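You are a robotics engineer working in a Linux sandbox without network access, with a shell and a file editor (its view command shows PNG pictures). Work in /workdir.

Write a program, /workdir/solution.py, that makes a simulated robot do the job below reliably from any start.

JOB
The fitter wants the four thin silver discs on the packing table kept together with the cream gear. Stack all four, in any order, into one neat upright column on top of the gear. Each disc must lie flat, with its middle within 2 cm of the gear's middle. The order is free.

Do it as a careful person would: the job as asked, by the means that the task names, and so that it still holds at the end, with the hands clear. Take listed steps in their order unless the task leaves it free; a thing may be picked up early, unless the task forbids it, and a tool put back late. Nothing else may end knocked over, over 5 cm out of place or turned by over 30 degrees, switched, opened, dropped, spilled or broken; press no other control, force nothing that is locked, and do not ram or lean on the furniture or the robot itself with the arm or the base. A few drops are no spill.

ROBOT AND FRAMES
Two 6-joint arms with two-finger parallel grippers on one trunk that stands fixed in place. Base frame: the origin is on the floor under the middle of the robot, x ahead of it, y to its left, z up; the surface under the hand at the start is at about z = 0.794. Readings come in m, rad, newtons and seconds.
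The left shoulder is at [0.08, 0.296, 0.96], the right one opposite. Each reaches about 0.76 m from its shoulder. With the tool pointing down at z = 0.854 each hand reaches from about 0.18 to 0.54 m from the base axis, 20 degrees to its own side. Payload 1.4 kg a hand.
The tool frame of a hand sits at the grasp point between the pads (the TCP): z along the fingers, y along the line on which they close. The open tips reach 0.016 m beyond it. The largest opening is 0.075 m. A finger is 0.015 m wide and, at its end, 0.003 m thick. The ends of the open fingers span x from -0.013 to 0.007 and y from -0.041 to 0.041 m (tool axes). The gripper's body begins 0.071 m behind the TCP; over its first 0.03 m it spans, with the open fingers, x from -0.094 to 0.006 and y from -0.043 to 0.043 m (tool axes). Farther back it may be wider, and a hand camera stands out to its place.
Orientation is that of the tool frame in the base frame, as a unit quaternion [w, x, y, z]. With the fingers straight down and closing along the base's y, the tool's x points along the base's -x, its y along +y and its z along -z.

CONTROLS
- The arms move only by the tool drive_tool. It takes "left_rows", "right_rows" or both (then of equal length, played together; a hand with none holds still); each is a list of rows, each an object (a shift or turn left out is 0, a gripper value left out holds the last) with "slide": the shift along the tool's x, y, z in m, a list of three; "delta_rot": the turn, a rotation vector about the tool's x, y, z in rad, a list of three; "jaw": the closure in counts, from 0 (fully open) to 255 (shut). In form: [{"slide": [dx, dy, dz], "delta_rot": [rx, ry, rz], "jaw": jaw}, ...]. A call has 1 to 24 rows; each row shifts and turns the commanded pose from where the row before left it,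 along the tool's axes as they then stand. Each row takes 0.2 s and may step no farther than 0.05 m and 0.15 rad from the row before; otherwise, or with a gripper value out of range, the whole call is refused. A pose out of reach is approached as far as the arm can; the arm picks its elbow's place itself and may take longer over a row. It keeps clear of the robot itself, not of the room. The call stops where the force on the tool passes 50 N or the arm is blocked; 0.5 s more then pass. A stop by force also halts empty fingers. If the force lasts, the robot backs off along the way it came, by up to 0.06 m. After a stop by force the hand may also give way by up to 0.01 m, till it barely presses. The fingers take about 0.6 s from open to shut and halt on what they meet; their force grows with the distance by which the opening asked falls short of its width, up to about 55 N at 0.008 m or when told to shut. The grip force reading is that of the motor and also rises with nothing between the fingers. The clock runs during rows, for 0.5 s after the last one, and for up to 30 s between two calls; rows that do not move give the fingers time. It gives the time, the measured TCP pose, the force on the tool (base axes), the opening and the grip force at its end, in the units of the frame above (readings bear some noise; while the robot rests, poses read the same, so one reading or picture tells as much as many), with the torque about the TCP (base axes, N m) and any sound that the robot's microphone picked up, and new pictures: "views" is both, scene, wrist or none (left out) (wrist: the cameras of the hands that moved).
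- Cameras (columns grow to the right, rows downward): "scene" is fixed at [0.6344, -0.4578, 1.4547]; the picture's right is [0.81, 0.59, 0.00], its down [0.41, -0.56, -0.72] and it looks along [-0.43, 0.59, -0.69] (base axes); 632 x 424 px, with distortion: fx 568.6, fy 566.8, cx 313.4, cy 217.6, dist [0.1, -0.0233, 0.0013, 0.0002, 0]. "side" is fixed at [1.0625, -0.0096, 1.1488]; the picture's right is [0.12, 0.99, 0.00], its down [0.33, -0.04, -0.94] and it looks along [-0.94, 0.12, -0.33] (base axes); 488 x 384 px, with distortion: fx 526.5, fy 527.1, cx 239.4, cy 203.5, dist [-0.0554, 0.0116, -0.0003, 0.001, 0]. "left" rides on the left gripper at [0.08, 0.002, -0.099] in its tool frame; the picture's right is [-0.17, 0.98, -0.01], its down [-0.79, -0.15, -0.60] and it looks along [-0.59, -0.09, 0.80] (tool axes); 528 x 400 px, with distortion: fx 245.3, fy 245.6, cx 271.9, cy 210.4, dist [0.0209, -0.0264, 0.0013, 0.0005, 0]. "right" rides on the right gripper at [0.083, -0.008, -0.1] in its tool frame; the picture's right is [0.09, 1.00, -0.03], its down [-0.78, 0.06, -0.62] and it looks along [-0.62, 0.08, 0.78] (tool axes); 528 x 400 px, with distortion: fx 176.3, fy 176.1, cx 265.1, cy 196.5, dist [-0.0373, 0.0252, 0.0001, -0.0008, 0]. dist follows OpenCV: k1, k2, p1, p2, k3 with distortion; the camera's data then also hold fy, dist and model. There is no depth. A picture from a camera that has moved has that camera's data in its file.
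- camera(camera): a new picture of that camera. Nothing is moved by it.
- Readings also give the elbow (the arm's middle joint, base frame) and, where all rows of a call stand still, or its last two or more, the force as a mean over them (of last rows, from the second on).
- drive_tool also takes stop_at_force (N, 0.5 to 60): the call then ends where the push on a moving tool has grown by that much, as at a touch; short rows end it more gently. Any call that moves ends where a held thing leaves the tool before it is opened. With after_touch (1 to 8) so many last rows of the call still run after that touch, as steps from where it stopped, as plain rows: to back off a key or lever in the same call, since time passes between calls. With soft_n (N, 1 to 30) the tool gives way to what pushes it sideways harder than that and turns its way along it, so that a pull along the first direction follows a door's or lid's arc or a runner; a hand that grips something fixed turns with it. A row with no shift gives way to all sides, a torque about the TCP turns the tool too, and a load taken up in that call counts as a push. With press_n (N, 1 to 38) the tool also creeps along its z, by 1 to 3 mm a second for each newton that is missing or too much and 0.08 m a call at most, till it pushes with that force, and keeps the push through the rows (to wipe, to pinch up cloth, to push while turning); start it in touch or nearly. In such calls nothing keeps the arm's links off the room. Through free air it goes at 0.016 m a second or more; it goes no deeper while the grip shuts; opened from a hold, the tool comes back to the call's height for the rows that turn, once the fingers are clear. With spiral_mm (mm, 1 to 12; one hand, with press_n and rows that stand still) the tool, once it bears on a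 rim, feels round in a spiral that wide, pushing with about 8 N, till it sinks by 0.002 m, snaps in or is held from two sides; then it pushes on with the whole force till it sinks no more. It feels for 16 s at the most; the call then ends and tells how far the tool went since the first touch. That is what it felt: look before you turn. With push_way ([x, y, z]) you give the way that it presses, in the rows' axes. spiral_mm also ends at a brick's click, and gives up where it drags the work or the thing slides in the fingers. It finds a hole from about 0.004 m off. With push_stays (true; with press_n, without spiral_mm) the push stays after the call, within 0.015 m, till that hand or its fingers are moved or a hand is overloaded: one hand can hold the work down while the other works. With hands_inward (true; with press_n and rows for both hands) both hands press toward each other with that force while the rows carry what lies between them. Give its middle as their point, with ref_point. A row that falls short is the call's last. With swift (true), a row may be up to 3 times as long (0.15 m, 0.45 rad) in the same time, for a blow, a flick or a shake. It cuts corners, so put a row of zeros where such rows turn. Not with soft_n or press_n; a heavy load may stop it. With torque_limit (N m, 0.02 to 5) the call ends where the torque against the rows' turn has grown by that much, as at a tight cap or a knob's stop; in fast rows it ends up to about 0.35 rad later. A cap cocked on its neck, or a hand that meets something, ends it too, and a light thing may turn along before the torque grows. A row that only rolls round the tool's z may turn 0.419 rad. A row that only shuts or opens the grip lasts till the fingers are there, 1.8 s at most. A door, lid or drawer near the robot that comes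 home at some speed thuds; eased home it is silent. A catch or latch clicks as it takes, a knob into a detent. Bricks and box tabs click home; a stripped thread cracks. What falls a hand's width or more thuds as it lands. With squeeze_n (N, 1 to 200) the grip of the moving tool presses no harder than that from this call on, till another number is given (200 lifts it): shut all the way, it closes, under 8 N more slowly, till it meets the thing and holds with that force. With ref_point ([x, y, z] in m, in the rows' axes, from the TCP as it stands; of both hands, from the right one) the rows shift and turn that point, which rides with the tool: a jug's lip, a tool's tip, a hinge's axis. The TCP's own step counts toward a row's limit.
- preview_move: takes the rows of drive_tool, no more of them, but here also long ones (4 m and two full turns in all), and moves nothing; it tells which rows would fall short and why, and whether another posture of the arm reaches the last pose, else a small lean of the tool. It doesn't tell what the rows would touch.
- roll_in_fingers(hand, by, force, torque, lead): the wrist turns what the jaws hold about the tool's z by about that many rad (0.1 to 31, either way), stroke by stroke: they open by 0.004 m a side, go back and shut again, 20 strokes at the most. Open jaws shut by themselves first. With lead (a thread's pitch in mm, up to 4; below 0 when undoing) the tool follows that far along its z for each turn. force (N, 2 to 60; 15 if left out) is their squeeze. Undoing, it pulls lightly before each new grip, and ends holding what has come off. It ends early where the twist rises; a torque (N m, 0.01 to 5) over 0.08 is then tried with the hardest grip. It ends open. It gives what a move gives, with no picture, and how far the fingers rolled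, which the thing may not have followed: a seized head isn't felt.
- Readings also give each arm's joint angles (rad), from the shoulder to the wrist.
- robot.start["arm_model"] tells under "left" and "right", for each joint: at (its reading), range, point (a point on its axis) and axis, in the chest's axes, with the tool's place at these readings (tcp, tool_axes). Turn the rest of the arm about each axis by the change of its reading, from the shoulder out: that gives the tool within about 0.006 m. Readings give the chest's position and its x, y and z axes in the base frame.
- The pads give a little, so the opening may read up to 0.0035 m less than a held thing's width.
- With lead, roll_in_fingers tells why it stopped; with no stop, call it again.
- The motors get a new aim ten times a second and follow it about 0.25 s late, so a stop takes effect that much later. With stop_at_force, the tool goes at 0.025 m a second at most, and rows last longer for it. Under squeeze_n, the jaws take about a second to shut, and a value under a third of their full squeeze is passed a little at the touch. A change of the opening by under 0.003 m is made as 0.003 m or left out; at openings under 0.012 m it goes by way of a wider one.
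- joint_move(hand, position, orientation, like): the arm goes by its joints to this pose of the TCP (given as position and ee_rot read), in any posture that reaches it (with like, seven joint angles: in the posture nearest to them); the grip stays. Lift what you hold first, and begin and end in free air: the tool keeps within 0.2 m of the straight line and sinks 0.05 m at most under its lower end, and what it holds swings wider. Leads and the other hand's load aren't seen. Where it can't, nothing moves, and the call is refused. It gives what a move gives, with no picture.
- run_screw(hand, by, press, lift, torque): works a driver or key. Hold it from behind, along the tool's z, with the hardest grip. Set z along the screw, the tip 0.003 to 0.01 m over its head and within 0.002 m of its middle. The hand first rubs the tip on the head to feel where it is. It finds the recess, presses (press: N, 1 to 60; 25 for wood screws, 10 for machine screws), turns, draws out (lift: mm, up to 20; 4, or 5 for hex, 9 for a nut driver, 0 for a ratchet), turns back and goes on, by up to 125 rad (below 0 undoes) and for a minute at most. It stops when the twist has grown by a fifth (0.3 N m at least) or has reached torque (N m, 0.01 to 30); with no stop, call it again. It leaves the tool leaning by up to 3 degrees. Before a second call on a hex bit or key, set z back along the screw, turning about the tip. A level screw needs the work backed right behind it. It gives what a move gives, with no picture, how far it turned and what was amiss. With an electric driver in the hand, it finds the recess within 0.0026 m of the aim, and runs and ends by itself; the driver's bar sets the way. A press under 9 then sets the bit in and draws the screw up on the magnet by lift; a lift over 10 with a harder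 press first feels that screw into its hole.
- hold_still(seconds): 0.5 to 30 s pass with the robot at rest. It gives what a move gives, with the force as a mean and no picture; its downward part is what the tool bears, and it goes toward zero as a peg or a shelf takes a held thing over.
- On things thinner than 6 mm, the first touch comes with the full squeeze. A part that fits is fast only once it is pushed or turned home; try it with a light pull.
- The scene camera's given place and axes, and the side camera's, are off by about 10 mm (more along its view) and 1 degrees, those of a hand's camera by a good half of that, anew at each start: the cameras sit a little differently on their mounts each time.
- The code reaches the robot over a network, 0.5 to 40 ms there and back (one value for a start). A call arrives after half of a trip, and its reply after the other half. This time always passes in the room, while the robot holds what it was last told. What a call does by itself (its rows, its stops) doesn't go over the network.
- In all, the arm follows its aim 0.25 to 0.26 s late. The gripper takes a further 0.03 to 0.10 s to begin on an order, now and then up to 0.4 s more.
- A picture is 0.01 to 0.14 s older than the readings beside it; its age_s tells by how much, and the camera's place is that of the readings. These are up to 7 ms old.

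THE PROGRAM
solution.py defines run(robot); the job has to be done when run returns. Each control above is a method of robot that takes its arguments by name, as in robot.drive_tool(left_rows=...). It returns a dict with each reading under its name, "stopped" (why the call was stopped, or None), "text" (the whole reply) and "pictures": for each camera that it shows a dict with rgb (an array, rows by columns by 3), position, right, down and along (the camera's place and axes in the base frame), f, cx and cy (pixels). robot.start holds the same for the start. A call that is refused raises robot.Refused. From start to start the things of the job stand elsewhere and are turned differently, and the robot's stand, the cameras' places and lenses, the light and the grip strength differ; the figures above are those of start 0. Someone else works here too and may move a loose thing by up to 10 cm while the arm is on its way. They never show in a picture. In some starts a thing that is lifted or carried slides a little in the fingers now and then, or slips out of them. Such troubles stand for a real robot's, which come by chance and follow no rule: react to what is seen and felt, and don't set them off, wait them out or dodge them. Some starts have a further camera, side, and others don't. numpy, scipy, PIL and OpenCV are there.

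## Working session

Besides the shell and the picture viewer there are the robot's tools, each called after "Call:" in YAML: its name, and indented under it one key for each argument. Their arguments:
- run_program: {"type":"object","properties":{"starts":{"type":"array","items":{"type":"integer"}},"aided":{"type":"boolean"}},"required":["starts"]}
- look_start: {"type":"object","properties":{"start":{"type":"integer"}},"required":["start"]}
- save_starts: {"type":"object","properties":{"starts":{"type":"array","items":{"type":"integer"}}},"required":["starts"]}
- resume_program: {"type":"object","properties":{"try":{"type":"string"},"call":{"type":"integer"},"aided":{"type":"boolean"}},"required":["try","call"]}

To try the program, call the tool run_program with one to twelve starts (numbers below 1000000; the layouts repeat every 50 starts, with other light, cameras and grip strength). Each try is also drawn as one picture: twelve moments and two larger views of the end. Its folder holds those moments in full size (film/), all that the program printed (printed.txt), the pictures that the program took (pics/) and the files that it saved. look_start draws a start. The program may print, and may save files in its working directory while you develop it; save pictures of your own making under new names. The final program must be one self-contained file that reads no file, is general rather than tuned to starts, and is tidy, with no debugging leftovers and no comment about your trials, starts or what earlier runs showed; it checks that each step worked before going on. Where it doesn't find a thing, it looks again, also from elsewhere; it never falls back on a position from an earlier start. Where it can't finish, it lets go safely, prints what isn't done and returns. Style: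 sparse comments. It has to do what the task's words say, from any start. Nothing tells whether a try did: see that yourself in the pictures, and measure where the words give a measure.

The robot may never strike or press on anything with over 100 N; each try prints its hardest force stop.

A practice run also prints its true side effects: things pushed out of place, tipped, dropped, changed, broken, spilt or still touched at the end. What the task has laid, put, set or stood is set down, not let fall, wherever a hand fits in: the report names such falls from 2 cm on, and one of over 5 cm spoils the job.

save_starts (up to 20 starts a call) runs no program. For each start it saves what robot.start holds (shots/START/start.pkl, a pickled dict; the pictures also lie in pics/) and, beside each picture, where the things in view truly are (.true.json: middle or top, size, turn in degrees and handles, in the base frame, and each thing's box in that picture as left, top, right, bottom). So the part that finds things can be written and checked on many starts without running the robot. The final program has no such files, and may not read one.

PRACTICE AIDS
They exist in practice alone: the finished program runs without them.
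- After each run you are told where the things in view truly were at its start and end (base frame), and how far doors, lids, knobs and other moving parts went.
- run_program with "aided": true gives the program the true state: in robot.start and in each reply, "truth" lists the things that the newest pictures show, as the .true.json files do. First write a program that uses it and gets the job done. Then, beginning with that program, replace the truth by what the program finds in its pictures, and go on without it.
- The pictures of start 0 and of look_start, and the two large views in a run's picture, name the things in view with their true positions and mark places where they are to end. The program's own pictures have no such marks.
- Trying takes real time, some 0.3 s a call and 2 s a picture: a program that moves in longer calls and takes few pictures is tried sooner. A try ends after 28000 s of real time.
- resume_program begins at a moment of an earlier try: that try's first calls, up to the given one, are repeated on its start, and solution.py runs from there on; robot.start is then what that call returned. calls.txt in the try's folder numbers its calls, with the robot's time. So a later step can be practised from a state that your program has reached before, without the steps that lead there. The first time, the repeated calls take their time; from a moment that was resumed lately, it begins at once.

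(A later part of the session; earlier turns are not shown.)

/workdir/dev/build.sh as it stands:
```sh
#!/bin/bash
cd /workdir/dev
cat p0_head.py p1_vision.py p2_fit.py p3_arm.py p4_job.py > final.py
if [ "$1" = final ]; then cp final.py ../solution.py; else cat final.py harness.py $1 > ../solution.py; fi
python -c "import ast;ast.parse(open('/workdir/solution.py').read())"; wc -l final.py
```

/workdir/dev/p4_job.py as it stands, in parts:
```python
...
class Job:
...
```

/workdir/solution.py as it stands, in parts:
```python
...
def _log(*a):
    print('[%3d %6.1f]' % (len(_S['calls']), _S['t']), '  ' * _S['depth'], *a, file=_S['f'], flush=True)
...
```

```bash
cd /workdir/dev && cat p1_vision.py p2_fit.py; cat harness.py; cat dr.py; ls ../runs/036_start41; cat ../runs/036_start*/printed.txt
```

```text
# ---------------------------------------------------------------- pictures

@dataclass(eq=False)
class Thing:
    kind: str
    xy: np.ndarray
    radius: float
    height: float
    score: float = 1.0
    doubt: float = 0.0


class View:
    def __init__(self, picture):
        self.rgb = picture["rgb"].astype(np.float32)
        self.focal = np.array([picture["f"], picture.get("fy", picture["f"])])
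        self.centre = np.array([picture["cx"], picture["cy"]])
        self.dist = np.array(picture.get("dist", np.zeros(5)), float)
        self.position = np.array(picture["position"], float)
        axes = np.c_[picture["right"], picture["down"], picture["along"]]
        self.axes = Rotation.from_matrix(axes).as_matrix()
        self.free = np.zeros(self.rgb.shape[:2], np.float32)
        self.free[2:-2, 2:-2] = 1

    def project(self, points):
        c = (np.asarray(points) - self.position) @ self.axes
        z = np.maximum(c[..., 2], 1e-3)
        x, y = c[..., 0] / z, c[..., 1] / z
        k1, k2, p1, p2, k3 = self.dist
        r = np.minimum(x * x + y * y, 2.5)
        k = 1 + r * (k1 + r * (k2 + r * k3)) + np.clip(2 * (p1 * y + p2 * x), -0.02, 0.02)
        return np.stack([x * k + p2 * r, y * k + p1 * r], -1) * self.focal + self.centre


def sample(image, uv, mode=cv2.INTER_LINEAR):
    grid = np.clip(uv, -9, 9999).astype(np.float32).reshape(-1, uv.shape[-2], 2)
    values = cv2.remap(image, grid, None, mode, borderMode=cv2.BORDER_REPLICATE)
    return values.reshape(uv.shape[:-1] + image.shape[2:])


def blur(image, sigma):
    return cv2.GaussianBlur(image.astype(np.float32), (0, 0), sigma)


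def table_colour(pixels):
    """The log colour of the brighter pixels; overexposed ones tell nothing of the hue."""
    shade = np.log(pixels + 6)
    light = shade.mean(1, keepdims=True)
    bright = light[:, 0] >= np.percentile(light, 90) - 0.3
    whole = bright & (pixels.max(1) < CLIPPED)
    return np.median(light[bright]) + np.median((shade - light)[whole if whole.sum() > 20 else bright], axis=0)


def tint(rgb, table):
    """Log brightness, redness and yellowness against the table's colour."""
    shade = np.log(rgb + 6) - table
    r, g, b = np.moveaxis(np.where(rgb < CLIPPED, shade, shade.max(-1, keepdims=True)), -1, 0)
    return np.stack([(r + g + b) / 3, r - g, (r + g) / 2 - b], -1)


def peaks(score, least):
    return zip(*np.nonzero((score >= cv2.dilate(score, np.ones((21, 21)))) & (score > least)))


class TopView:
    """A picture laid onto the table plane, and the things that it shows."""
    CELL = 0.0015

    def __init__(self, view, middle, half, table_z):
        self.view, self.table_z = view, table_z
        xs, ys = (np.arange(m - h, m + h, self.CELL) for m, h in zip(middle, half))
        self.xy = np.stack(np.meshgrid(xs, ys, indexing="ij"), -1).astype(np.float32)
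        points = np.dstack([self.xy, np.full(self.xy.shape[:2], table_z)])
        uv = view.project(points)
        steep = unit(view.position - points)[..., 2] > 0.25
        self.seen = (sample(view.free, uv) > 0.99) & steep
        rgb = sample(blur(view.rgb, 0.6), uv)
        self.tint = tint(rgb, table_colour(rgb[self.seen]) if self.seen.any() else 0)
        self.slope = np.gradient(blur(self.tint, 0.8), axis=(0, 1))
        smooth = blur(self.tint, 1.5)
        self.table = self.larger(self.seen & (smooth[..., 0] > -0.45) & (norm(smooth[..., 1:]) < 0.075), 0.012)

    def larger(self, mask, area):
        labels, _ = ndimage.label(mask)
        return mask & (np.bincount(labels.ravel())[labels] * self.CELL ** 2 > area)

    def open_places(self, margin):
        """Places at least that far from the table's edge and from bulky things."""
        clear = np.pad(~self.larger(~self.table, 0.012)[::6, ::6], 1)
        room = ndimage.distance_transform_edt(clear)[1:-1, 1:-1] * 6 * self.CELL
        return self.xy[::6, ::6][room > margin]

    def ring(self, inner, outer):
        n = int(outer / self.CELL) + 1
        i, j = np.mgrid[-n:n + 1, -n:n + 1] * self.CELL
        band = (np.hypot(i, j) >= inner) & (np.hypot(i, j) <= outer)
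        return band / band.sum(), np.arctan2(j, i)

    def mean(self, image, inner, outer):
        return cv2.filter2D(image.astype(np.float32), -1, self.ring(inner, outer)[0])

    def roundness(self, radius):
        gi, gj = self.slope
        power = (gi * gi + gj * gj).sum(-1) + 0.008 ** 2
        band, angle = self.ring(radius - 0.003, radius + 0.003)
        even = (gi * gi - gj * gj).sum(-1) / power * self.seen
        odd = 2 * (gi * gj).sum(-1) / power * self.seen
        return (cv2.filter2D(even, -1, band * np.cos(2 * angle))
                + cv2.filter2D(odd, -1, band * np.sin(2 * angle)))

    def place(self, cell, height):
        eye = self.view.position
        return self.xy[cell] + (eye[:2] - self.xy[cell]) * height / (eye[2] - self.table_z)

    def hits(self, cell, thing):
        """Whether the ray through this cell passes through the thing."""
        return any(norm(self.place(cell, h) - thing.xy) < 0.031 for h in np.linspace(0.005, thing.height, 4))

    def share(self, mask, xy, radius):
        uv = (xy + radius * np.vstack([CIRCLE, CIRCLE / 2])[:, :2] - self.xy[0, 0]) / self.CELL
        return ndimage.map_coordinates(mask.astype(np.uint8), uv.T, order=0).mean()

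    def things(self, known=()):
        light, red, yellow = np.moveaxis(blur(self.tint, 1.0), -1, 0)
        lit = self.seen & (light > -1.3)
        cream = lit & (yellow > CREAM) & (yellow < 0.6) & (np.abs(red - 0.02) < 0.13)
        blue = lit & (yellow < -0.08) & (red + yellow < -0.22)
        calm = self.table & (blur(norm(self.slope[0]) + norm(self.slope[1]), 2) < 0.06)
        bulky = self.larger(~self.table & ~cream & ~blue, 0.005)

        def table_round(inner, outer):
            return self.mean(calm, inner, outer) / np.maximum(self.mean(self.seen, inner, outer), 0.4)

        def best(kind, score, least, radius, height, seen_at, hiding=()):
            found = []
            for cell in sorted(peaks(score, least), key=lambda c: -score[c]):
                if not any(self.hits(cell, t) for t in (*hiding, *found)):
                    found.append(Thing(kind, self.place(cell, seen_at), radius, height, float(score[cell])))
            return found

        score = self.mean(cream, 0.015, GEAR_R) - self.mean(cream, 0.045, 0.06)
        gears = best("gear", score * (table_round(0.045, 0.06) > 0.35), 0.35, GEAR_R, COLUMN_H, 0.009)
        score = blur(blue, 10) * (blur(blue, 6) > 0.5) * (table_round(0.035, 0.05) > 0.2)
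        rings = best("ring", score, 0.1, 0.023, 0.043, 0.012)
        alone = np.clip((table_round(0.03, 0.044) - 0.2) / 0.45, 0, 1)
        plain = self.mean(0.5 * cream + blue + 1.25 * bulky, 0, DISC_R) < 0.25
        score = self.roundness(DISC_R) * alone * plain
        return gears + rings + best("disc", score, 0.3, DISC_R, DISC_H, DISC_H / 2, (*known, *gears, *rings))


# ---------------------------------------------------------------- fine measurement

def jacobian(f, x):
    return np.stack([(f(x + d) - f(x - d)) / 2e-4 for d in 1e-4 * np.eye(len(x))], -1)


def kalman(x, P, H, misfit, sigma):
    gain = np.linalg.solve(H @ P @ H.T + np.eye(len(H)) * sigma ** 2, H @ P).T
    return x + gain @ misfit, P - gain @ H @ P


def outward(outline):
    along = np.roll(outline, -1, 0) - np.roll(outline, 1, 0)
    normal = unit(np.c_[along[:, 1], -along[:, 0]])
    return normal * np.sign(((outline - outline.mean(0)) * normal).sum())


def edge_strength(view, outline, reach):
    """Sharp edges along the outline's normals; soft shadows and reflections are left out."""
    offsets = np.arange(-reach, reach + 0.01, 0.25)
    uv = outline[:, None] + offsets[:, None] * outward(outline)[:, None]
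    profile = sample(view.rgb, uv, cv2.INTER_CUBIC)
    profile = ndimage.gaussian_filter(profile, (0.6, 2, 0), mode=["wrap", "nearest", "nearest"])
    slope = np.gradient(profile, 0.25, axis=1)
    strength = norm(slope) - norm(ndimage.gaussian_filter1d(slope, 7, axis=1))
    return offsets, np.maximum(strength, 0) * sample(view.free, uv)


def fit_rim(view, project, x0, P0):
    """Fit a disc's rim, given a prior; returns the state, its covariance and the share of rim found."""
    rim, hole = project(x0, RIM), project(x0, HOLE)
    J, J_hole = (jacobian(lambda x: project(x, shape), x0) for shape in (RIM, HOLE))
    slope = np.stack(np.gradient(blur(view.rgb, 0.8) - blur(view.rgb, 2.5), axis=(1, 0)), -1).mean(2)
    slope *= view.free[..., None]

    def alignment(outline, J, shifts):
        local = sample(slope, outline + np.tensordot(shifts, J, (1, 2)))
        across, power = (local * outward(outline)).sum(-1) ** 2, (local ** 2).sum(-1)
        return ((2 * across - power) / (power + 2.0)).mean(1)

    def refine(x):
        for window in (2.0, 1.5, 1.0, 0.8, 0.6, 0.6):
            outline, base = project(x, RIM), x
            H = np.einsum("ni,nij->nj", outward(outline), J)
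            offsets, strength = edge_strength(view, outline, 7)
            pull = strength ** 2 * np.exp(-0.5 * (offsets / window) ** 2) + 1e-9
            miss, peak = pull @ offsets / pull.sum(1), np.sqrt(pull.max(1))
            for _ in range(2):
                weight = peak ** 2 / (peak ** 2 + 9) / (1 + ((miss - H @ (x - base)) / window) ** 2)
                x, P = kalman(x0, P0, H, miss + H @ (base - x0), 1.3 / np.sqrt(weight))
        quality = weight.sum() / max(sample(view.free, outline).sum(), 0.6 * len(outline))
        return x, P, quality - 0.004 * (x - x0) @ np.linalg.solve(P0, x - x0)

    values, vectors = np.linalg.eigh(P0)
    root = vectors * np.sqrt(np.maximum(values, 0))
    root = root @ np.linalg.svd(np.einsum("ni,nij->nj", outward(rim), J) @ root)[2][:5].T
    draws = 1.3 * np.random.default_rng(0).standard_normal((15000, 5))
    shifts = draws @ root.T
    merit = alignment(rim, J, shifts) + 0.4 * alignment(hole, J_hole, shifts) - 0.003 * norm(draws) ** 2
    fits = []
    for _ in range(8):
        best = shifts[merit.argmax()]
        fits.append(refine(x0 + best))
        merit[norm(np.tensordot(shifts - best, J[::18], (1, 2))).max(1) < 1.5] = -np.inf
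    return max(fits, key=lambda fit: fit[2] + 0.2 * alignment(hole, J_hole, [fit[0] - x0])[0])


def fit_gear(view, project, x0, P0):
    """Fit the gear's wheel to the outer bounds of its cream silhouette."""
    wheel = np.vstack([GEAR_R * CIRCLE, GEAR_R * CIRCLE + WHEEL_H * UP])
    around = project(x0, np.vstack([r * CIRCLE for r in (0.04, 0.045, 0.05, 0.06, 0.08, 0.11)]))
    bare = sample(view.free, around) > 0.99
    if bare.sum() < 20:
        return x0, P0, 0.0
    outline = project(x0, wheel)
    spans = [np.arange(max(lo - 45, 0), min(hi + 45, size), 0.4)
             for lo, hi, size in zip(outline.min(0), outline.max(0), view.rgb.shape[1::-1])]
    uv = np.stack(np.meshgrid(*spans), -1)
    smooth = blur(view.rgb, 0.7)
    light, red, yellow = np.moveaxis(tint(sample(smooth, uv), table_colour(sample(smooth, around)[bare])), -1, 0)
    usable = (sample(view.free, uv) > 0.5) & (np.abs(red - 0.02) < 0.15) & (light > -1.6)
    if (usable & (yellow > CREAM)).sum() < 500:
        return x0, P0, 0.0
    typical = np.percentile(yellow[usable & (yellow > CREAM)], 55)
    labels, _ = ndimage.label(ndimage.binary_opening(usable & (yellow > 0.5 * typical), iterations=2))
    sizes = np.bincount(labels.ravel(), minlength=2)
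    points = uv[(labels > 0) & (sizes[labels] > 0.2 * sizes[1:].max())]
    if len(points) < 500:
        return x0, P0, 0.0
    ways = CIRCLE[:, :2]
    bounds = (points @ ways.T).max(0)
    column = np.vstack([(DISC_R + 0.005) * CIRCLE + h * UP for h in (GEAR_H, COLUMN_H)])
    x = x0
    for window in (12, 6, 3, 2, 1.5, 1.5):
        free = view.free.copy()
        blank(free, project(x, column), 0)
        outline = project(x, wheel)
        outer = (outline @ ways.T).argmax(0)
        visible = sample(cv2.erode(free, np.ones((7, 7))), outline[outer])
        H = np.einsum("ni,nij->nj", ways, jacobian(lambda y: project(y, wheel[outer]), x))
        miss = bounds - (outline[outer] * ways).sum(1)
        weight = visible / (1 + (miss / window) ** 2) ** 2 + 1e-9
        x, P = kalman(x0, P0, H, miss + H @ (x - x0), 2.0 / np.sqrt(weight))
    return x, P, weight.sum() / max(visible.sum(), 30)


def blank(mask, uv, margin):
    hull = cv2.convexHull(np.clip(np.round(uv), -3000, 3000).astype(np.int32))
    cv2.fillConvexPoly(mask, hull, 0)
    cv2.polylines(mask, [hull], True, 0, 1 + margin)


def lens_place(view, tip, axes, width):
    """The hand camera's place from the tip in tool axes, found from the two dark fingertips."""
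    side, sight = axes[:, 1], tip - view.position
    ahead = unit(np.cross(side, sight))
    step = 2e-4
    a, b = np.arange(-0.022, 0.022, step), np.arange(-0.025, 0.02, step)
    lhs, rhs = np.zeros((3, 3)), np.zeros(3)
    for corner in (tip - side * (width / 2 + 0.002), tip + side * (width / 2 + 0.002)):
        grid = corner + a[None, :, None] * side + b[:, None, None] * ahead
        patch = sample(view.rgb.mean(2), view.project(grid), cv2.INTER_CUBIC)
        dark, bright = np.percentile(patch, [1, 70])
        labels, _ = ndimage.label(patch < (dark + bright) / 2)
        if bright < 2.2 * dark + 25 or not labels[0].any():
            return None
        rows, cols = np.nonzero(labels == np.bincount(labels[0])[1:].argmax() + 1)
        end = cols[rows > rows.max() - 0.002 / step]
        if rows.max() > len(b) - 5 or np.ptp(end) * step > 0.006:
            return None
        ray = unit(grid[rows.max(), round(end.mean())] - view.position)
        lhs += np.eye(3) - np.outer(ray, ray)
        rhs += corner - ray * (ray @ corner)
    return (np.linalg.solve(lhs, rhs) - tip) @ axes




# ================= DEV HARNESS =================
import pickle as _pk, traceback as _tb, time as _time, copy as _copy
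np.set_printoptions(precision=4, suppress=True, linewidth=220)
_S = dict(calls=[], truth=None, f=None, t=0, depth=0)
def _log(*a):
    print('[%3d %6.1f]' % (len(_S['calls']), _S['t']), '  ' * _S['depth'], *a, file=_S['f'], flush=True)
class _Rob:
    def __init__(s, r):
        s.r = r; s.start = r.start; s.Refused = r.Refused; _S['truth'] = r.start.get('truth')
    def __getattr__(s, name):
        def call(**kw):
            try:
                rep = getattr(s.r, name)(**kw)
            except s.r.Refused as e:
                _S['calls'].append((name, kw, str(e))); _log('REFUSED', e); raise
            _S['calls'].append((name, kw, rep)); _S['t'] = rep.get('t', _S['t'])
            if 'truth' in rep: _S['truth'] = rep['truth']
            odd = {k: v for k, v in rep.items() if not k.startswith(('left_', 'right_', 'chest')) and 'joints allow' not in k and name != 'preview_move' and k not in ('t', 'text', 'pictures', 'truth', 'stopped', 'taken')}
            if rep.get('stopped') or odd: _log('NOTE', odd)
            return rep
        return call
def _mm(v): return np.round(np.asarray(v) * 1e3, 1)
def _near(name, p):
    c = [t for t in (_S['truth'] or []) if name in t['name']]
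    return min(c, key=lambda t: norm(np.array(t['centre']) - p)) if c else None
def _fmt(a):
    if isinstance(a, Arm): return a.side
    if isinstance(a, Thing): return '%s(%.3f,%.3f s%.2f d%.2f)' % (a.kind, *a.xy, a.score, a.doubt)
    if isinstance(a, (list, tuple)): return '[' + ' '.join(_fmt(x) for x in a) + ']'
    if isinstance(a, (View, TopView, dict)) or callable(a): return ''
    if isinstance(a, np.ndarray) and a.shape == (3, 3): return 'head%.0f lean%.0f' % (np.degrees(bearing(a[:, 2])), np.degrees(np.arccos(-a[2, 2])))
    if isinstance(a, float): return '%.4f' % a
    return str(a)
def _wrap(cls, name, post=None, pre=True):
    if not hasattr(cls, name): return
    f = getattr(cls, name)
    def g(self, *a, **k):
        if pre: _log(name, _fmt(self) if isinstance(self, Arm) else '', *map(_fmt, a), k or '')
        _S['depth'] += 1
        try: r = f(self, *a, **k)
        except Setback as e:
            if pre: _log('SETBACK', e)
            raise
        finally: _S['depth'] -= 1
        if post: post(self, r, *a, **k)
        return r
    setattr(cls, name, g)
def _wrapf(name):
    f = globals()[name]
    def g(*a):
        r = f(*a); _S['q'] = r[2]; _S['fit'] = (name, a, r)
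        if 'onfit' in _S: _S['onfit'](name, a, r)
        return r
    globals()[name] = g
_wrapf('fit_rim'); _wrapf('fit_gear')
def _p_sight(a, r, x, P, q):
    kind = 'disc' if _S['fit'][0] == 'fit_rim' else 'gear'
    t = _near(kind, a.target)
    _log('sight', a.side, kind, r, 'q%.2f' % q, 'tgt', a.target, 'sd', _mm(np.sqrt(np.diag(a.spread)[:3])), 'h', _mm(a.tip[2] - a.table),
         'tgt-true', _mm(a.target - np.r_[t['centre'][:2], t['foot_top_z'][0]]) if t else '', 'rot', np.degrees(a.J[3:] @ a.belief[JOINTS]).round(1), 'sc', a.belief[11:].round(3), 'lens', len(a.lens_readings), 'SLANT %.0f true %s' % (np.degrees(norm(a.belief[SLANT])), t and t['tilt']) if norm(a.belief[SLANT]) > .02 or (t and t['tilt']) else '')
def _p_near(a, r, view, place, *rest):
    t = _near('disc', place + 0.01 * UP)
    _log('disc_near q%.2f' % r[2], 'shift', _mm(r[0] - place), 'slant', np.degrees(r[1]).round(1), 'true tilt', t and t['tilt'])
def _p_state(j, r, *a, **k):
    g = _near('gear', np.zeros(3))
    if g: _log('COLUMN', [(_mm(np.array(t['centre']) - np.r_[g['centre'][:2], g['foot_top_z'][1]]).tolist(), t['tilt']) for t in sorted(_S['truth'], key=lambda t: t['centre'][2]) if 'disc' in t['name'] and norm(np.array(t['centre']) - g['centre']) < 0.06], 'gear', g['centre'], '->', _mm(j.column))
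_wrap(Arm, 'accept', _p_sight, False)
_wrap(Arm, 'disc_near', _p_near, False)
def _p_lower(a, r, goal, axes, **k):
    t, g = _near('disc', a.tip + .05 * UP), _near('gear', a.tip)
    _log('lowered', k, r, 'tip-goal', _mm(a.tip - goal()), 'h', _mm(a.tip[2] - a.table), 'elbow %.2f' % a.q[2],
         ('TRUEHOVER', _mm(np.array(t['centre']) - g['centre'] - [0, 0, 0.0133 + 0.005 * len(_S['job'].column)]).tolist(), t['tilt']) if t and g and not k['to_touch'] else '')
_wrap(Arm, 'lower', _p_lower, False)
_wrap(Job, '__init__', lambda j, r, *a: _S.update(job=j), False)
_wrap(Arm, 'grip', lambda a, r, w, *x: _log('grip', w, '->', a.width, 'tip-tgt', _mm(a.tip - a.target)), False)
_wrap(Job, 'note', lambda j, r, *a, **k: _log('map', _fmt(j.things)), False)
_wrap(Job, 'inspect', _p_state)
_wrap(Job, 'stance', lambda j, r, *a: _log('stance', _fmt(r)), False)
def _p_pic(a, r):
    if a.width < 0.03:
        t = _near('disc', a.tip); _log('pic tip', a.tip, 'aim-tip', _mm(a.aim_tip - a.tip), t and t['centre'], t and t['tilt'])
_wrap(Arm, 'picture', _p_pic, False)
for _n in ('survey', 'find', 'pick', 'stack', 'recover', 'drag', 'put_aside', 'set_down', 'search', 'grasp', 'withdraw'): _wrap(Job, _n)
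_run = run
def run(robot):
    _S['f'] = open(_S.get('out', 'dev.txt'), 'w'); t0 = _time.process_time()
    try: _run(_Rob(robot))
    except Exception: _log(_tb.format_exc()); print(_tb.format_exc()[-600:])
    _log('cpu', _time.process_time() - t0)
    if 'out' not in _S: _pk.dump((robot.start, _S['calls']), open('log.pkl', 'wb'))
import sys,re,pickle,numpy as np
from final import *
np.set_printoptions(precision=1,suppress=True,linewidth=250)
for d in sys.argv[1:]:
    L=open(d+'/dev.txt').read().split('\n'); calls=None
    for i,l in enumerate(L):
        if re.search(r'\]\s+drag ',l):
            side=l.split()[-4] if False else ('left' if ' left ' in l else 'right')
            low=[x for x in L[i+1:i+10] if 'lowered' in x]
            if not low: continue
            n=int(low[0][1:5].split()[0])
            calls=calls or pickle.load(open(d+'/log.pkl','rb'))[1]
            def st(k):
                r=calls[k-1][2]; w,x,y,z=r[side+'_ee_rot']; R=Rotation.from_quat([x,y,z,w]).as_matrix(); tip=np.array(r[side+'_position'])+R@TIP
                t=min([t for t in r['truth'] if 'disc' in t['name']],key=lambda t:norm(t['centre']-tip)); return tip,np.array(t['centre']),r[side+'_ft_force'],R
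            t0,d0,f0,R=st(n); print(d[-8:],side,n,'reach %.3f lean %.0f'%(norm(d0[:2]-[.06,.3 if side=='left' else -.3]),np.degrees(np.arccos(-R[2,2]))),'f',f0,end=' ')
            for k in range(n+1,n+9):
                t1,d1,f1,_=st(k)
                if t1[2]-t0[2]>0.03: print('final disc %.0f'%(1e3*norm(d1-d0)),end=''); break
                print('| tip %.0f dz %.1f disc %.0f fz %.0f'%(1e3*norm((t1-t0)[:2]),1e3*(t1-t0)[2],1e3*norm(d1-d0),f1[2]),end=' ')
            print()
calls.txt
dev.txt
film.png
log.pkl
printed.txt
solution.py
Looking again: the disc is no longer where it was.
Done: 4 discs lie on the gear, at most 3 mm off its middle.
Looking again: the disc did not come along.
Looking again: stopped in row 7 (left hand): the held thing left the tool; the commanded pose is now the measured one.
Looking again: stopped in row 4 (left hand): the held thing left the tool; the commanded pose is now the measured one.
Done: 4 discs lie on the gear, at most 5 mm off its middle.
Done: 4 discs lie on the gear, at most 4 mm off its middle.
```

```bash
cd /workdir/dev && python dr.py ../runs/036_start41 ../runs/036_start91 ../runs/036_start141; grep -v "sight\|map\|disc_near" ../runs/036_start41/dev.txt | cut -c1-200 | head -120
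```

```text
_start41 left 24 reach 0.709 lean 51 f [-1.7, 0.4, 3.2] | tip 4 dz -0.7 disc 0 fz 4 | tip 85 dz -6.1 disc 2 fz 2 | tip 112 dz -6.3 disc 2 fz 1 | tip 124 dz -5.3 disc 2 fz -3 final disc 2
_start41 left 53 reach 0.709 lean 66 f [0.2, 0.0, 3.0] | tip 4 dz -0.1 disc 2 fz 1 | tip 91 dz -2.1 disc 89 fz 2 | tip 118 dz -2.5 disc 115 fz 2 | tip 120 dz 0.5 disc 122 fz -5 final disc 122
_start91 left 25 reach 0.717 lean 60 f [-4.8, 1.2, 4.1] | tip 3 dz -1.1 disc 1 fz 5 | tip 95 dz -2.3 disc 91 fz 3 | tip 118 dz -2.6 disc 116 fz 2 | tip 121 dz -0.3 disc 123 fz -3 final disc 123
_start91 right 146 reach 0.635 lean 33 f [-4.2, -2.6, 4.2] | tip 6 dz 0.1 disc 8 fz 7 | tip 40 dz 0.6 disc 38 fz 4 | tip 63 dz 3.8 disc 58 fz 1 final disc 58
start141 left 24 reach 0.716 lean 51 f [-9.6, 2.1, 3.2] | tip 5 dz -0.4 disc 6 fz 4 | tip 91 dz -1.5 disc 89 fz 2 | tip 115 dz -1.9 disc 113 fz 2 | tip 121 dz -0.3 disc 124 fz -2 final disc 124
start141 left 197 reach 0.648 lean 35 f [1.5, -0.9, 2.5] | tip 7 dz 0.4 disc 8 fz 6 | tip 62 dz 0.4 disc 58 fz 4 | tip 79 dz 2.2 disc 77 fz -1 final disc 77
[  0    0.0]  find  left gear(0.533,0.112 s0.99 d0.06) 
[  3    6.1]  find  left disc(0.727,0.072 s0.52 d0.03) 
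[  6   10.4]  drag  left disc(0.732,0.076 s0.62 d0.01) 
[  7   15.7]    grip 0.025 -> 0.024 tip-tgt [-116.    33.6  145.1]
[  9   20.4]    pic tip [0.6889 0.078  0.8977] aim-tip [-0.7 -1.3 -9.1] [0.733, 0.077, 0.798] 0
[ 12   23.3]    pic tip [0.7279 0.0669 0.8377] aim-tip [ 2.2 -0.7 -3. ] [0.733, 0.077, 0.798] 0
[ 14   25.1]    pic tip [0.7352 0.0669 0.8287] aim-tip [ 0.9 -0.2 -5.4] [0.733, 0.077, 0.798] 0
[ 24   32.6]    lowered {'to_touch': True} True tip-goal [ 5.5 -1.9 -0.5] h 15.3 elbow 0.77 
[ 31   49.3]    grip 0.075 -> 0.0752 tip-tgt [-153.    73.6  153.8]
[ 31   49.3]    find  left disc(0.650,0.140 s0.62 d0.03) 
[ 33   53.9]    SETBACK the disc did not come along
[ 33   53.9]  recover  
[ 34   54.9]  find  left disc(0.720,0.074 s0.56 d0.01) 
[ 36   58.0]  drag  left disc(0.721,0.076 s0.51 d0.01) 
[ 37   63.9]    grip 0.025 -> 0.0252 tip-tgt [-112.8   36.   140.9]
[ 39   67.9]    pic tip [0.7021 0.0833 0.8951] aim-tip [ 0.7  0.5 -9.2] [0.732, 0.079, 0.798] 0
[ 42   71.1]    pic tip [0.7418 0.0633 0.843 ] aim-tip [-0.2 -2.9 -8.1] [0.732, 0.079, 0.798] 0
[ 44   72.9]    pic tip [0.7441 0.054  0.8283] aim-tip [ 1.6 -1.2 -7.8] [0.732, 0.079, 0.798] 0
[ 49   77.2]      NOTE {'left hand out of reach, approached as far as the arm can': 'row 1 (row 1: the arm is stretched; short by 0.005 m and 0.0 rad)'}
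[ 53   80.1]    lowered {'to_touch': True} True tip-goal [ 0.7 -0.6 -1.7] h 16.2 elbow 0.28 
[ 60   96.5]    grip 0.075 -> 0.0748 tip-tgt [-168.8  121.6  155.8]
[ 60   96.5]    find  left disc(0.642,0.151 s0.51 d0.03) 
[ 62  100.6]  find  left disc(0.446,-0.024 s0.46 d0.03) 
[ 66  106.0]  pick  left disc(0.458,-0.033 s0.44 d0.01) 3 
[ 67  106.0]    stance head-40 lean24
[ 73  112.8]    grasp  left [ 0.4585 -0.0291  0.7978] head-40 lean24 3 {'on_table': True}
[ 74  114.7]      grip 0.056 -> 0.056 tip-tgt [ 3.4 -1.8 32. ]
[ 86  123.6]      lowered {'to_touch': True} True tip-goal [ 0.2 -0.1 -1. ] h -1.0 elbow 1.32 
[ 88  126.4]      grip 0 -> 0.0384 tip-tgt [ 3.6 -4.5 -1. ]
[ 89  128.3]    NOTE {'stopped in row 7 (left hand)': 'the held thing left the tool; the commanded pose is now the measured one'}
[ 89  128.3]    SETBACK stopped in row 7 (left hand): the held thing left the tool; the commanded pose is now the measured one
[ 89  128.3]  recover  
[ 91  130.8]    grip 0.056 -> 0.056 tip-tgt [-6.4  5.  41.6]
[ 94  134.0]    grip 0.075 -> 0.0752 tip-tgt [-7.6  6.3 76.1]
[ 94  134.0]  find  left disc(0.453,-0.024 s1.00 d0.06) 
[ 97  138.1]  pick  left disc(0.453,-0.026 s0.49 d0.01) 3 
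[ 98  138.1]    stance head-40 lean24
[104  144.8]    grasp  left [ 0.4514 -0.0245  0.7986] head-40 lean24 3 {'on_table': True}
[105  146.9]      grip 0.056 -> 0.056 tip-tgt [ 2.4 -1.8 31.7]
[117  155.7]      lowered {'to_touch': True} True tip-goal [ 0.2 -1.  -1.8] h -1.8 elbow 1.37 
[119  158.7]      grip 0 -> 0.038 tip-tgt [ 0.7 -3.1 -1.8]
[121  162.0]  stack  
[122  162.0]    stance head-23 lean24
[130  170.1]    lowered {'to_touch': False} False tip-goal [-0.4  0.5 -0.2] h 24.2 elbow 1.19 ('TRUEHOVER', [-1.0, 0.0, 4.7], 0)
[131  172.7]    grip 0.056 -> 0.056 tip-tgt [-0.7 -0.2 24.5]
[134  176.4]    grip 0.075 -> 0.0752 tip-tgt [-3.3  1.8 76.1]
[134  176.4]    inspect  left None 
[135  177.2]    COLUMN [([-1.0, 1.0, 3.0], 0)] gear [0.544, 0.096, 0.806] -> [1.2]
[135  177.2]  find  left disc(0.533,-0.017 s0.44 d0.03) 
[138  181.9]  pick  left disc(0.549,-0.027 s0.47 d0.01) 6 
[139  181.9]    stance head-34 lean36
[145  188.6]    grasp  left [ 0.5496 -0.0252  0.797 ] head-34 lean36 6 {'on_table': True}
[146  190.5]      grip 0.056 -> 0.0552 tip-tgt [ 1.5 -2.3 31.5]
[158  199.4]      lowered {'to_touch': True} True tip-goal [ 0.3 -0.6 -0.5] h -0.5 elbow 1.17 
[160  202.0]      grip 0 -> 0.0392 tip-tgt [ 4.5 -3.  -0.3]
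[162  205.2]  stack  
[163  205.2]    stance head-23 lean36
[175  216.4]    lowered {'to_touch': False} False tip-goal [-0.4 -0.4 -0.2] h 29.6 elbow 1.54 ('TRUEHOVER', [-2.0, 2.0, 4.7], 1)
[176  218.2]    grip 0.056 -> 0.056 tip-tgt [ 3.5 -2.1 30. ]
[179  222.2]    grip 0.075 -> 0.0752 tip-tgt [ 1.6  0.  75. ]
[179  222.2]    inspect  left [ 0.0011 -0.0006 -0.0021] 
[180  222.9]    COLUMN [([-1.0, 1.0, 3.0], 0), ([-1.0, 1.0, 8.0], 0)] gear [0.544, 0.096, 0.806] -> [1.2 1.2]
[180  222.9]  find  left disc(0.635,0.149 s0.44 d0.01) 
[183  227.6]  pick  left disc(0.638,0.155 s0.50 d0.01) 7 
[184  227.6]    stance head-14 lean40
[190  234.5]    grasp  left [0.6378 0.1539 0.7946] head-14 lean40 7 {'on_table': True}
[191  236.3]      grip 0.056 -> 0.056 tip-tgt [ 3.9 -0.1 32.9]
[203  245.1]      lowered {'to_touch': True} True tip-goal [ 3.8 -0.9  0.3] h 0.3 elbow 1.24 
[205  248.0]      grip 0 -> 0.0388 tip-tgt [ 7.7 -1.1  0.2]
[207  251.7]    NOTE {'stopped in row 4 (left hand)': 'the held thing left the tool; the commanded pose is now the measured one'}
[207  251.7]    SETBACK stopped in row 4 (left hand): the held thing left the tool; the commanded pose is now the measured one
[207  251.7]  recover  
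[209  254.0]    grip 0.056 -> 0.056 tip-tgt [-4.9  2.4 76.4]
[210  255.3]    grip 0.075 -> 0.0752 tip-tgt [-4.9  2.3 76.4]
[210  255.3]  find  left disc(0.633,0.157 s1.00 d0.06) 
[213  259.5]  pick  left disc(0.627,0.158 s0.44 d0.01) 6 
[214  259.5]    stance head-4 lean36
[220  266.3]    grasp  left [0.6273 0.1591 0.794 ] head-4 lean36 6 {'on_table': True}
[221  268.4]      grip 0.056 -> 0.056 tip-tgt [ 2.4 -1.6 31.6]
[232  276.5]      lowered {'to_touch': True} True tip-goal [ 1.7 -0.5  0.6] h 0.6 elbow 1.19 
[234  279.1]      grip 0 -> 0.0384 tip-tgt [4.2 1.2 0.7]
[236  282.4]  stack  
[237  282.4]    stance head-23 lean36
[246  291.2]    lowered {'to_touch': False} False tip-goal [-0.3  0.9  0.1] h 34.0 elbow 1.55 ('TRUEHOVER', [-4.0, 3.0, 2.7], 4)
[247  293.3]    grip 0.056 -> 0.056 tip-tgt [-0.2  1.6 34.3]
[250  296.9]    grip 0.075 -> 0.0752 tip-tgt [-2.4  1.2 75. ]
[250  296.9]    inspect  left [-0.0008  0.001   0.0002] 
[251  297.6]    COLUMN [([-1.0, 1.0, 3.0], 0), ([-1.0, 1.0, 8.0], 0), ([-5.0, 3.0, 13.0], 0)] gear [0.544, 0.096, 0.806] -> [1.2 1.2 2.5]
[251  297.6]  find  left disc(0.617,-0.007 s0.56 d0.03) 
[254  302.3]  pick  left disc(0.620,-0.015 s0.48 d0.01) 8 
[255  302.3]    stance head-19 lean44
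[262  312.5]    grasp  left [ 0.6185 -0.0127  0.7974] head-19 lean44 8 {'on_table': True}
[263  314.4]      grip 0.056 -> 0.056 tip-tgt [ 3.9 -0.9 31.8]
[275  323.2]      lowered {'to_touch': True} True tip-goal [ 3.8 -1.2 -0.7] h -0.7 elbow 0.97 
[277  325.8]      grip 0 -> 0.0388 tip-tgt [ 8.  -2.4 -0.5]
[279  329.0]  stack  
[280  329.0]    stance head-23 lean44
[291  339.6]    lowered {'to_touch': False} False tip-goal [ 0.2 -0.1  1.1] h 40.8 elbow 1.73 ('TRUEHOVER', [-3.0, 4.0, 5.7], 0)
[292  341.3]    grip 0.056 -> 0.0556 tip-tgt [ 3.2 -1.9 41.2]
[295  344.7]    grip 0.075 -> 0.0748 tip-tgt [-0.3  0.2 76.2]
[295  344.7]    inspect  left [-0.0037  0.0017 -0.0011] 
[296  345.4]    COLUMN [([-1.0, 1.0, 3.0], 0), ([-1.0, 1.0, 8.0], 0), ([-4.0, 3.0, 13.0], 0), ([-4.0, 5.0, 18.0], 0)] gear [0.544, 0.096, 0.806] -> [1.2 1.2 2.5 4.5]
[296  345.4]  find  left gear(0.545,0.098 s1.00 d0.03) 
[299  350.0]  search  
[301  353.1]  withdraw  
[301  353.1]    recover  
[301  353.1]  cpu 26.797470384
```

```bash
cd /workdir/dev && cat > hook_force.py <<'EOF'

_init0 = Job.__init__
def _init1(self, robot):
    _init0(self, robot); self.hooking = True
Job.__init__ = _init1
EOF
./build.sh hook_force.py
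```

```text
1169 final.py
```

Call:
run_program:
  starts: [2,8,31,36,40,43]
  aided: true

```text
start 2: the program ran to its end; ended at 272 s after 229 calls; force stops 0; side effects: none; picture: runs/037_start2/film.png
truly, at the start (base frame, m): tension disc middle [0.522, 0.163, 0.8], turned 86.0 degrees; nylon change gear middle [0.467, -0.074, 0.809], turned -58.0 degrees; tension disc middle [0.352, -0.308, 0.8], turned -106.0 degrees; tension disc middle [0.697, 0.042, 0.8], turned 159.0 degrees; tension disc middle [0.524, -0.32, 0.8], turned 166.0 degrees; wax ring middle [0.627, -0.102, 0.817], turned -97.0 degrees
truly, at the end (base frame, m): tension disc middle [0.468, -0.074, 0.832], turned 60.0 degrees; nylon change gear middle [0.467, -0.074, 0.809], turned -58.0 degrees; tension disc middle [0.465, -0.074, 0.822], turned -78.0 degrees; tension disc middle [0.468, -0.074, 0.837], turned 138.0 degrees; tension disc middle [0.467, -0.075, 0.827], turned -161.0 degrees
Looking again: the disc is no longer where it was.
Looking again: the disc is not where it was thought to be.
Done: 4 discs lie on the gear, at most 2 mm off its middle.

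start 8: the program ran to its end; ended at 234 s after 215 calls; force stops 0; side effects: none; picture: runs/037_start8/film.png
truly, at the start (base frame, m): tension disc middle [0.5, -0.283, 0.79], turned 64.0 degrees; nylon change gear middle [0.54, -0.471, 0.799], turned 12.0 degrees; tension disc middle [0.486, -0.613, 0.79], turned 12.0 degrees; tension disc middle [0.744, -0.422, 0.79], turned 154.0 degrees; tension disc middle [0.645, -0.478, 0.79], turned -46.0 degrees
truly, at the end (base frame, m): tension disc middle [0.539, -0.471, 0.812], turned 43.0 degrees; nylon change gear middle [0.54, -0.471, 0.799], turned 12.0 degrees; tension disc middle [0.538, -0.469, 0.817], turned 28.0 degrees; tension disc middle [0.543, -0.473, 0.822], turned 133.0 degrees; tension disc middle [0.541, -0.472, 0.827], turned -38.0 degrees
Done: 4 discs lie on the gear, at most 6 mm off its middle.

start 31: the program ran to its end; ended at 254 s after 222 calls; force stops 0; side effects: none; picture: runs/037_start31/film.png
truly, at the start (base frame, m): tension disc middle [0.647, -0.118, 0.784], turned -74.0 degrees; nylon change gear middle [0.475, -0.315, 0.793], turned -104.0 degrees; tension disc middle [0.433, -0.481, 0.784], turned -180.0 degrees; tension disc middle [0.643, -0.278, 0.784], turned 1.0 degrees; tension disc middle [0.65, -0.548, 0.784], turned 18.0 degrees
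truly, at the end (base frame, m): tension disc middle [0.472, -0.315, 0.821], turned -92.0 degrees; nylon change gear middle [0.475, -0.315, 0.793], turned -105.0 degrees; tension disc middle [0.473, -0.313, 0.806], turned -152.0 degrees; tension disc middle [0.477, -0.314, 0.811], turned -3.0 degrees; tension disc middle [0.474, -0.313, 0.816], turned 42.0 degrees
Looking again: the disc is no longer where it was.
Done: 4 discs lie on the gear, at most 5 mm off its middle.

start 36: the program ran to its end; ended at 240 s after 214 calls; force stops 0; side effects: none; picture: runs/037_start36/film.png
truly, at the start (base frame, m): tension disc middle [0.169, 0.676, 0.79], turned 11.0 degrees; nylon change gear middle [0.34, 0.547, 0.798], turned -140.0 degrees; tension disc middle [0.451, 0.462, 0.79], turned -26.0 degrees; tension disc middle [0.281, 0.634, 0.79], turned 82.0 degrees; tension disc middle [0.63, 0.593, 0.79], turned 9.0 degrees
truly, at the end (base frame, m): tension disc middle [0.337, 0.548, 0.817], turned -16.0 degrees; nylon change gear middle [0.341, 0.547, 0.798], turned -140.0 degrees; tension disc middle [0.339, 0.547, 0.822], turned -8.0 degrees; tension disc middle [0.34, 0.547, 0.812], turned 69.0 degrees; tension disc middle [0.34, 0.549, 0.827], turned 21.0 degrees; wax ring middle [0.52, 0.663, 0.795], turned 136.0 degrees
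Looking again: the disc is no longer where it was.
Done: 4 discs lie on the gear, at most 4 mm off its middle.

start 40: the program ran to its end; ended at 242 s after 208 calls; force stops 0; side effects: none; picture: runs/037_start40/film.png
truly, at the start (base frame, m): tension disc middle [0.56, -0.339, 0.786], turned 69.0 degrees; nylon change gear middle [0.424, -0.626, 0.795], turned 74.0 degrees; tension disc middle [0.314, -0.57, 0.786], turned -87.0 degrees; tension disc middle [0.713, -0.441, 0.786], turned -145.0 degrees; tension disc middle [0.445, -0.747, 0.786], turned -127.0 degrees; wax ring middle [0.622, -0.627, 0.792], turned -129.0 degrees
truly, at the end (base frame, m): tension disc middle [0.424, -0.625, 0.813], turned 32.0 degrees; nylon change gear middle [0.424, -0.626, 0.795], turned 74.0 degrees; tension disc middle [0.426, -0.626, 0.808], turned -81.0 degrees; tension disc middle [0.426, -0.628, 0.818], turned -174.0 degrees; tension disc middle [0.424, -0.624, 0.823], turned -121.0 degrees
Done: 4 discs lie on the gear, at most 3 mm off its middle.

start 43: the program ran to its end; ended at 264 s after 234 calls; force stops 0; side effects: none; picture: runs/037_start43/film.png
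truly, at the start (base frame, m): tension disc middle [0.628, 0.168, 0.786], turned -151.0 degrees; nylon change gear middle [0.593, -0.01, 0.795], turned 34.0 degrees; tension disc middle [0.496, -0.033, 0.786], turned 141.0 degrees; tension disc middle [0.676, 0.066, 0.786], turned -99.0 degrees; tension disc middle [0.557, -0.227, 0.786], turned -65.0 degrees; wax ring middle [0.698, -0.041, 0.791], turned -95.0 degrees
truly, at the end (base frame, m): tension disc middle [0.594, -0.01, 0.818], turned -173.0 degrees; nylon change gear middle [0.593, -0.01, 0.795], turned 34.0 degrees; tension disc middle [0.594, -0.01, 0.813], turned 139.0 degrees; tension disc middle [0.592, -0.01, 0.823], turned -116.0 degrees; tension disc middle [0.596, -0.009, 0.808], turned -46.0 degrees
Looking again: the disc is no longer where it was.
Done: 4 discs lie on the gear, at most 4 mm off its middle.
```

```bash
cd /workdir/dev && python dr.py ../runs/037_start* 2>&1 | cut -c1-260; ./build.sh final; grep -c "HARNESS\|_log(\|pickle\|open(" ../solution.py; grep -n "open(" ../solution.py; mkdir -p v37 && cp p*.py final.py v37/
```

```text
7_start2 left 30 reach 0.689 lean 56 f [-4.9, 1.4, 5.2] | tip 1 dz -0.4 disc 2 fz 7 | tip 85 dz -0.3 disc 82 fz 3 | tip 111 dz -0.2 disc 108 fz 3 | tip 116 dz 0.5 disc 116 fz -1 final disc 120
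_start31 right 125 reach 0.702 lean 57 f [-8.0, 5.2, 6.6] | tip 1 dz 0.8 disc 1 fz 4 | tip 84 dz 0.2 disc 84 fz 4 | tip 110 dz 0.1 disc 109 fz 2 | tip 115 dz 0.4 disc 117 fz -4 final disc 119
_start36 left 161 reach 0.645 lean 42 f [-6.6, -3.2, 8.0] | tip 1 dz -0.5 disc 2 fz 12 | tip 53 dz 0.4 disc 54 fz 4 | tip 63 dz 1.6 disc 64 fz -1 final disc 76
_start40 right 28 reach 0.672 lean 48 f [-12.0, 3.7, 5.9] | tip 2 dz -0.3 disc 1 fz 10 | tip 75 dz 1.2 disc 75 fz 3 | tip 79 dz 0.7 disc 78 fz 3 | tip 88 dz 1.1 disc 89 fz -1 final disc 96
_start43 left 165 reach 0.661 lean 46 f [-10.4, 3.9, 5.9] | tip 2 dz -0.5 disc 1 fz 9 | tip 72 dz -0.6 disc 70 fz 2 | tip 83 dz 0.4 disc 79 fz -1 final disc 85
7_start8 right 32 reach 0.699 lean 56 f [-14.8, 2.5, 9.1] | tip 1 dz 0.1 disc 1 fz 8 | tip 82 dz 1.9 disc 81 fz 4 | tip 107 dz 1.7 disc 105 fz 4 | tip 113 dz 1.4 disc 115 fz -1 final disc 122
1169 final.py
4
779:                if self.is_open(xy, 0.1) and (self.gear is None or norm(xy - self.gear.xy) < 0.45):
847:    def is_open(self, xy, within=0.01):
887:            is_open = self.is_open(disc.xy + pull[:2])
998:                 if self.is_open(xy) and all(norm(xy - t.xy) > t.radius + 0.05 for t in self.things)]
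```

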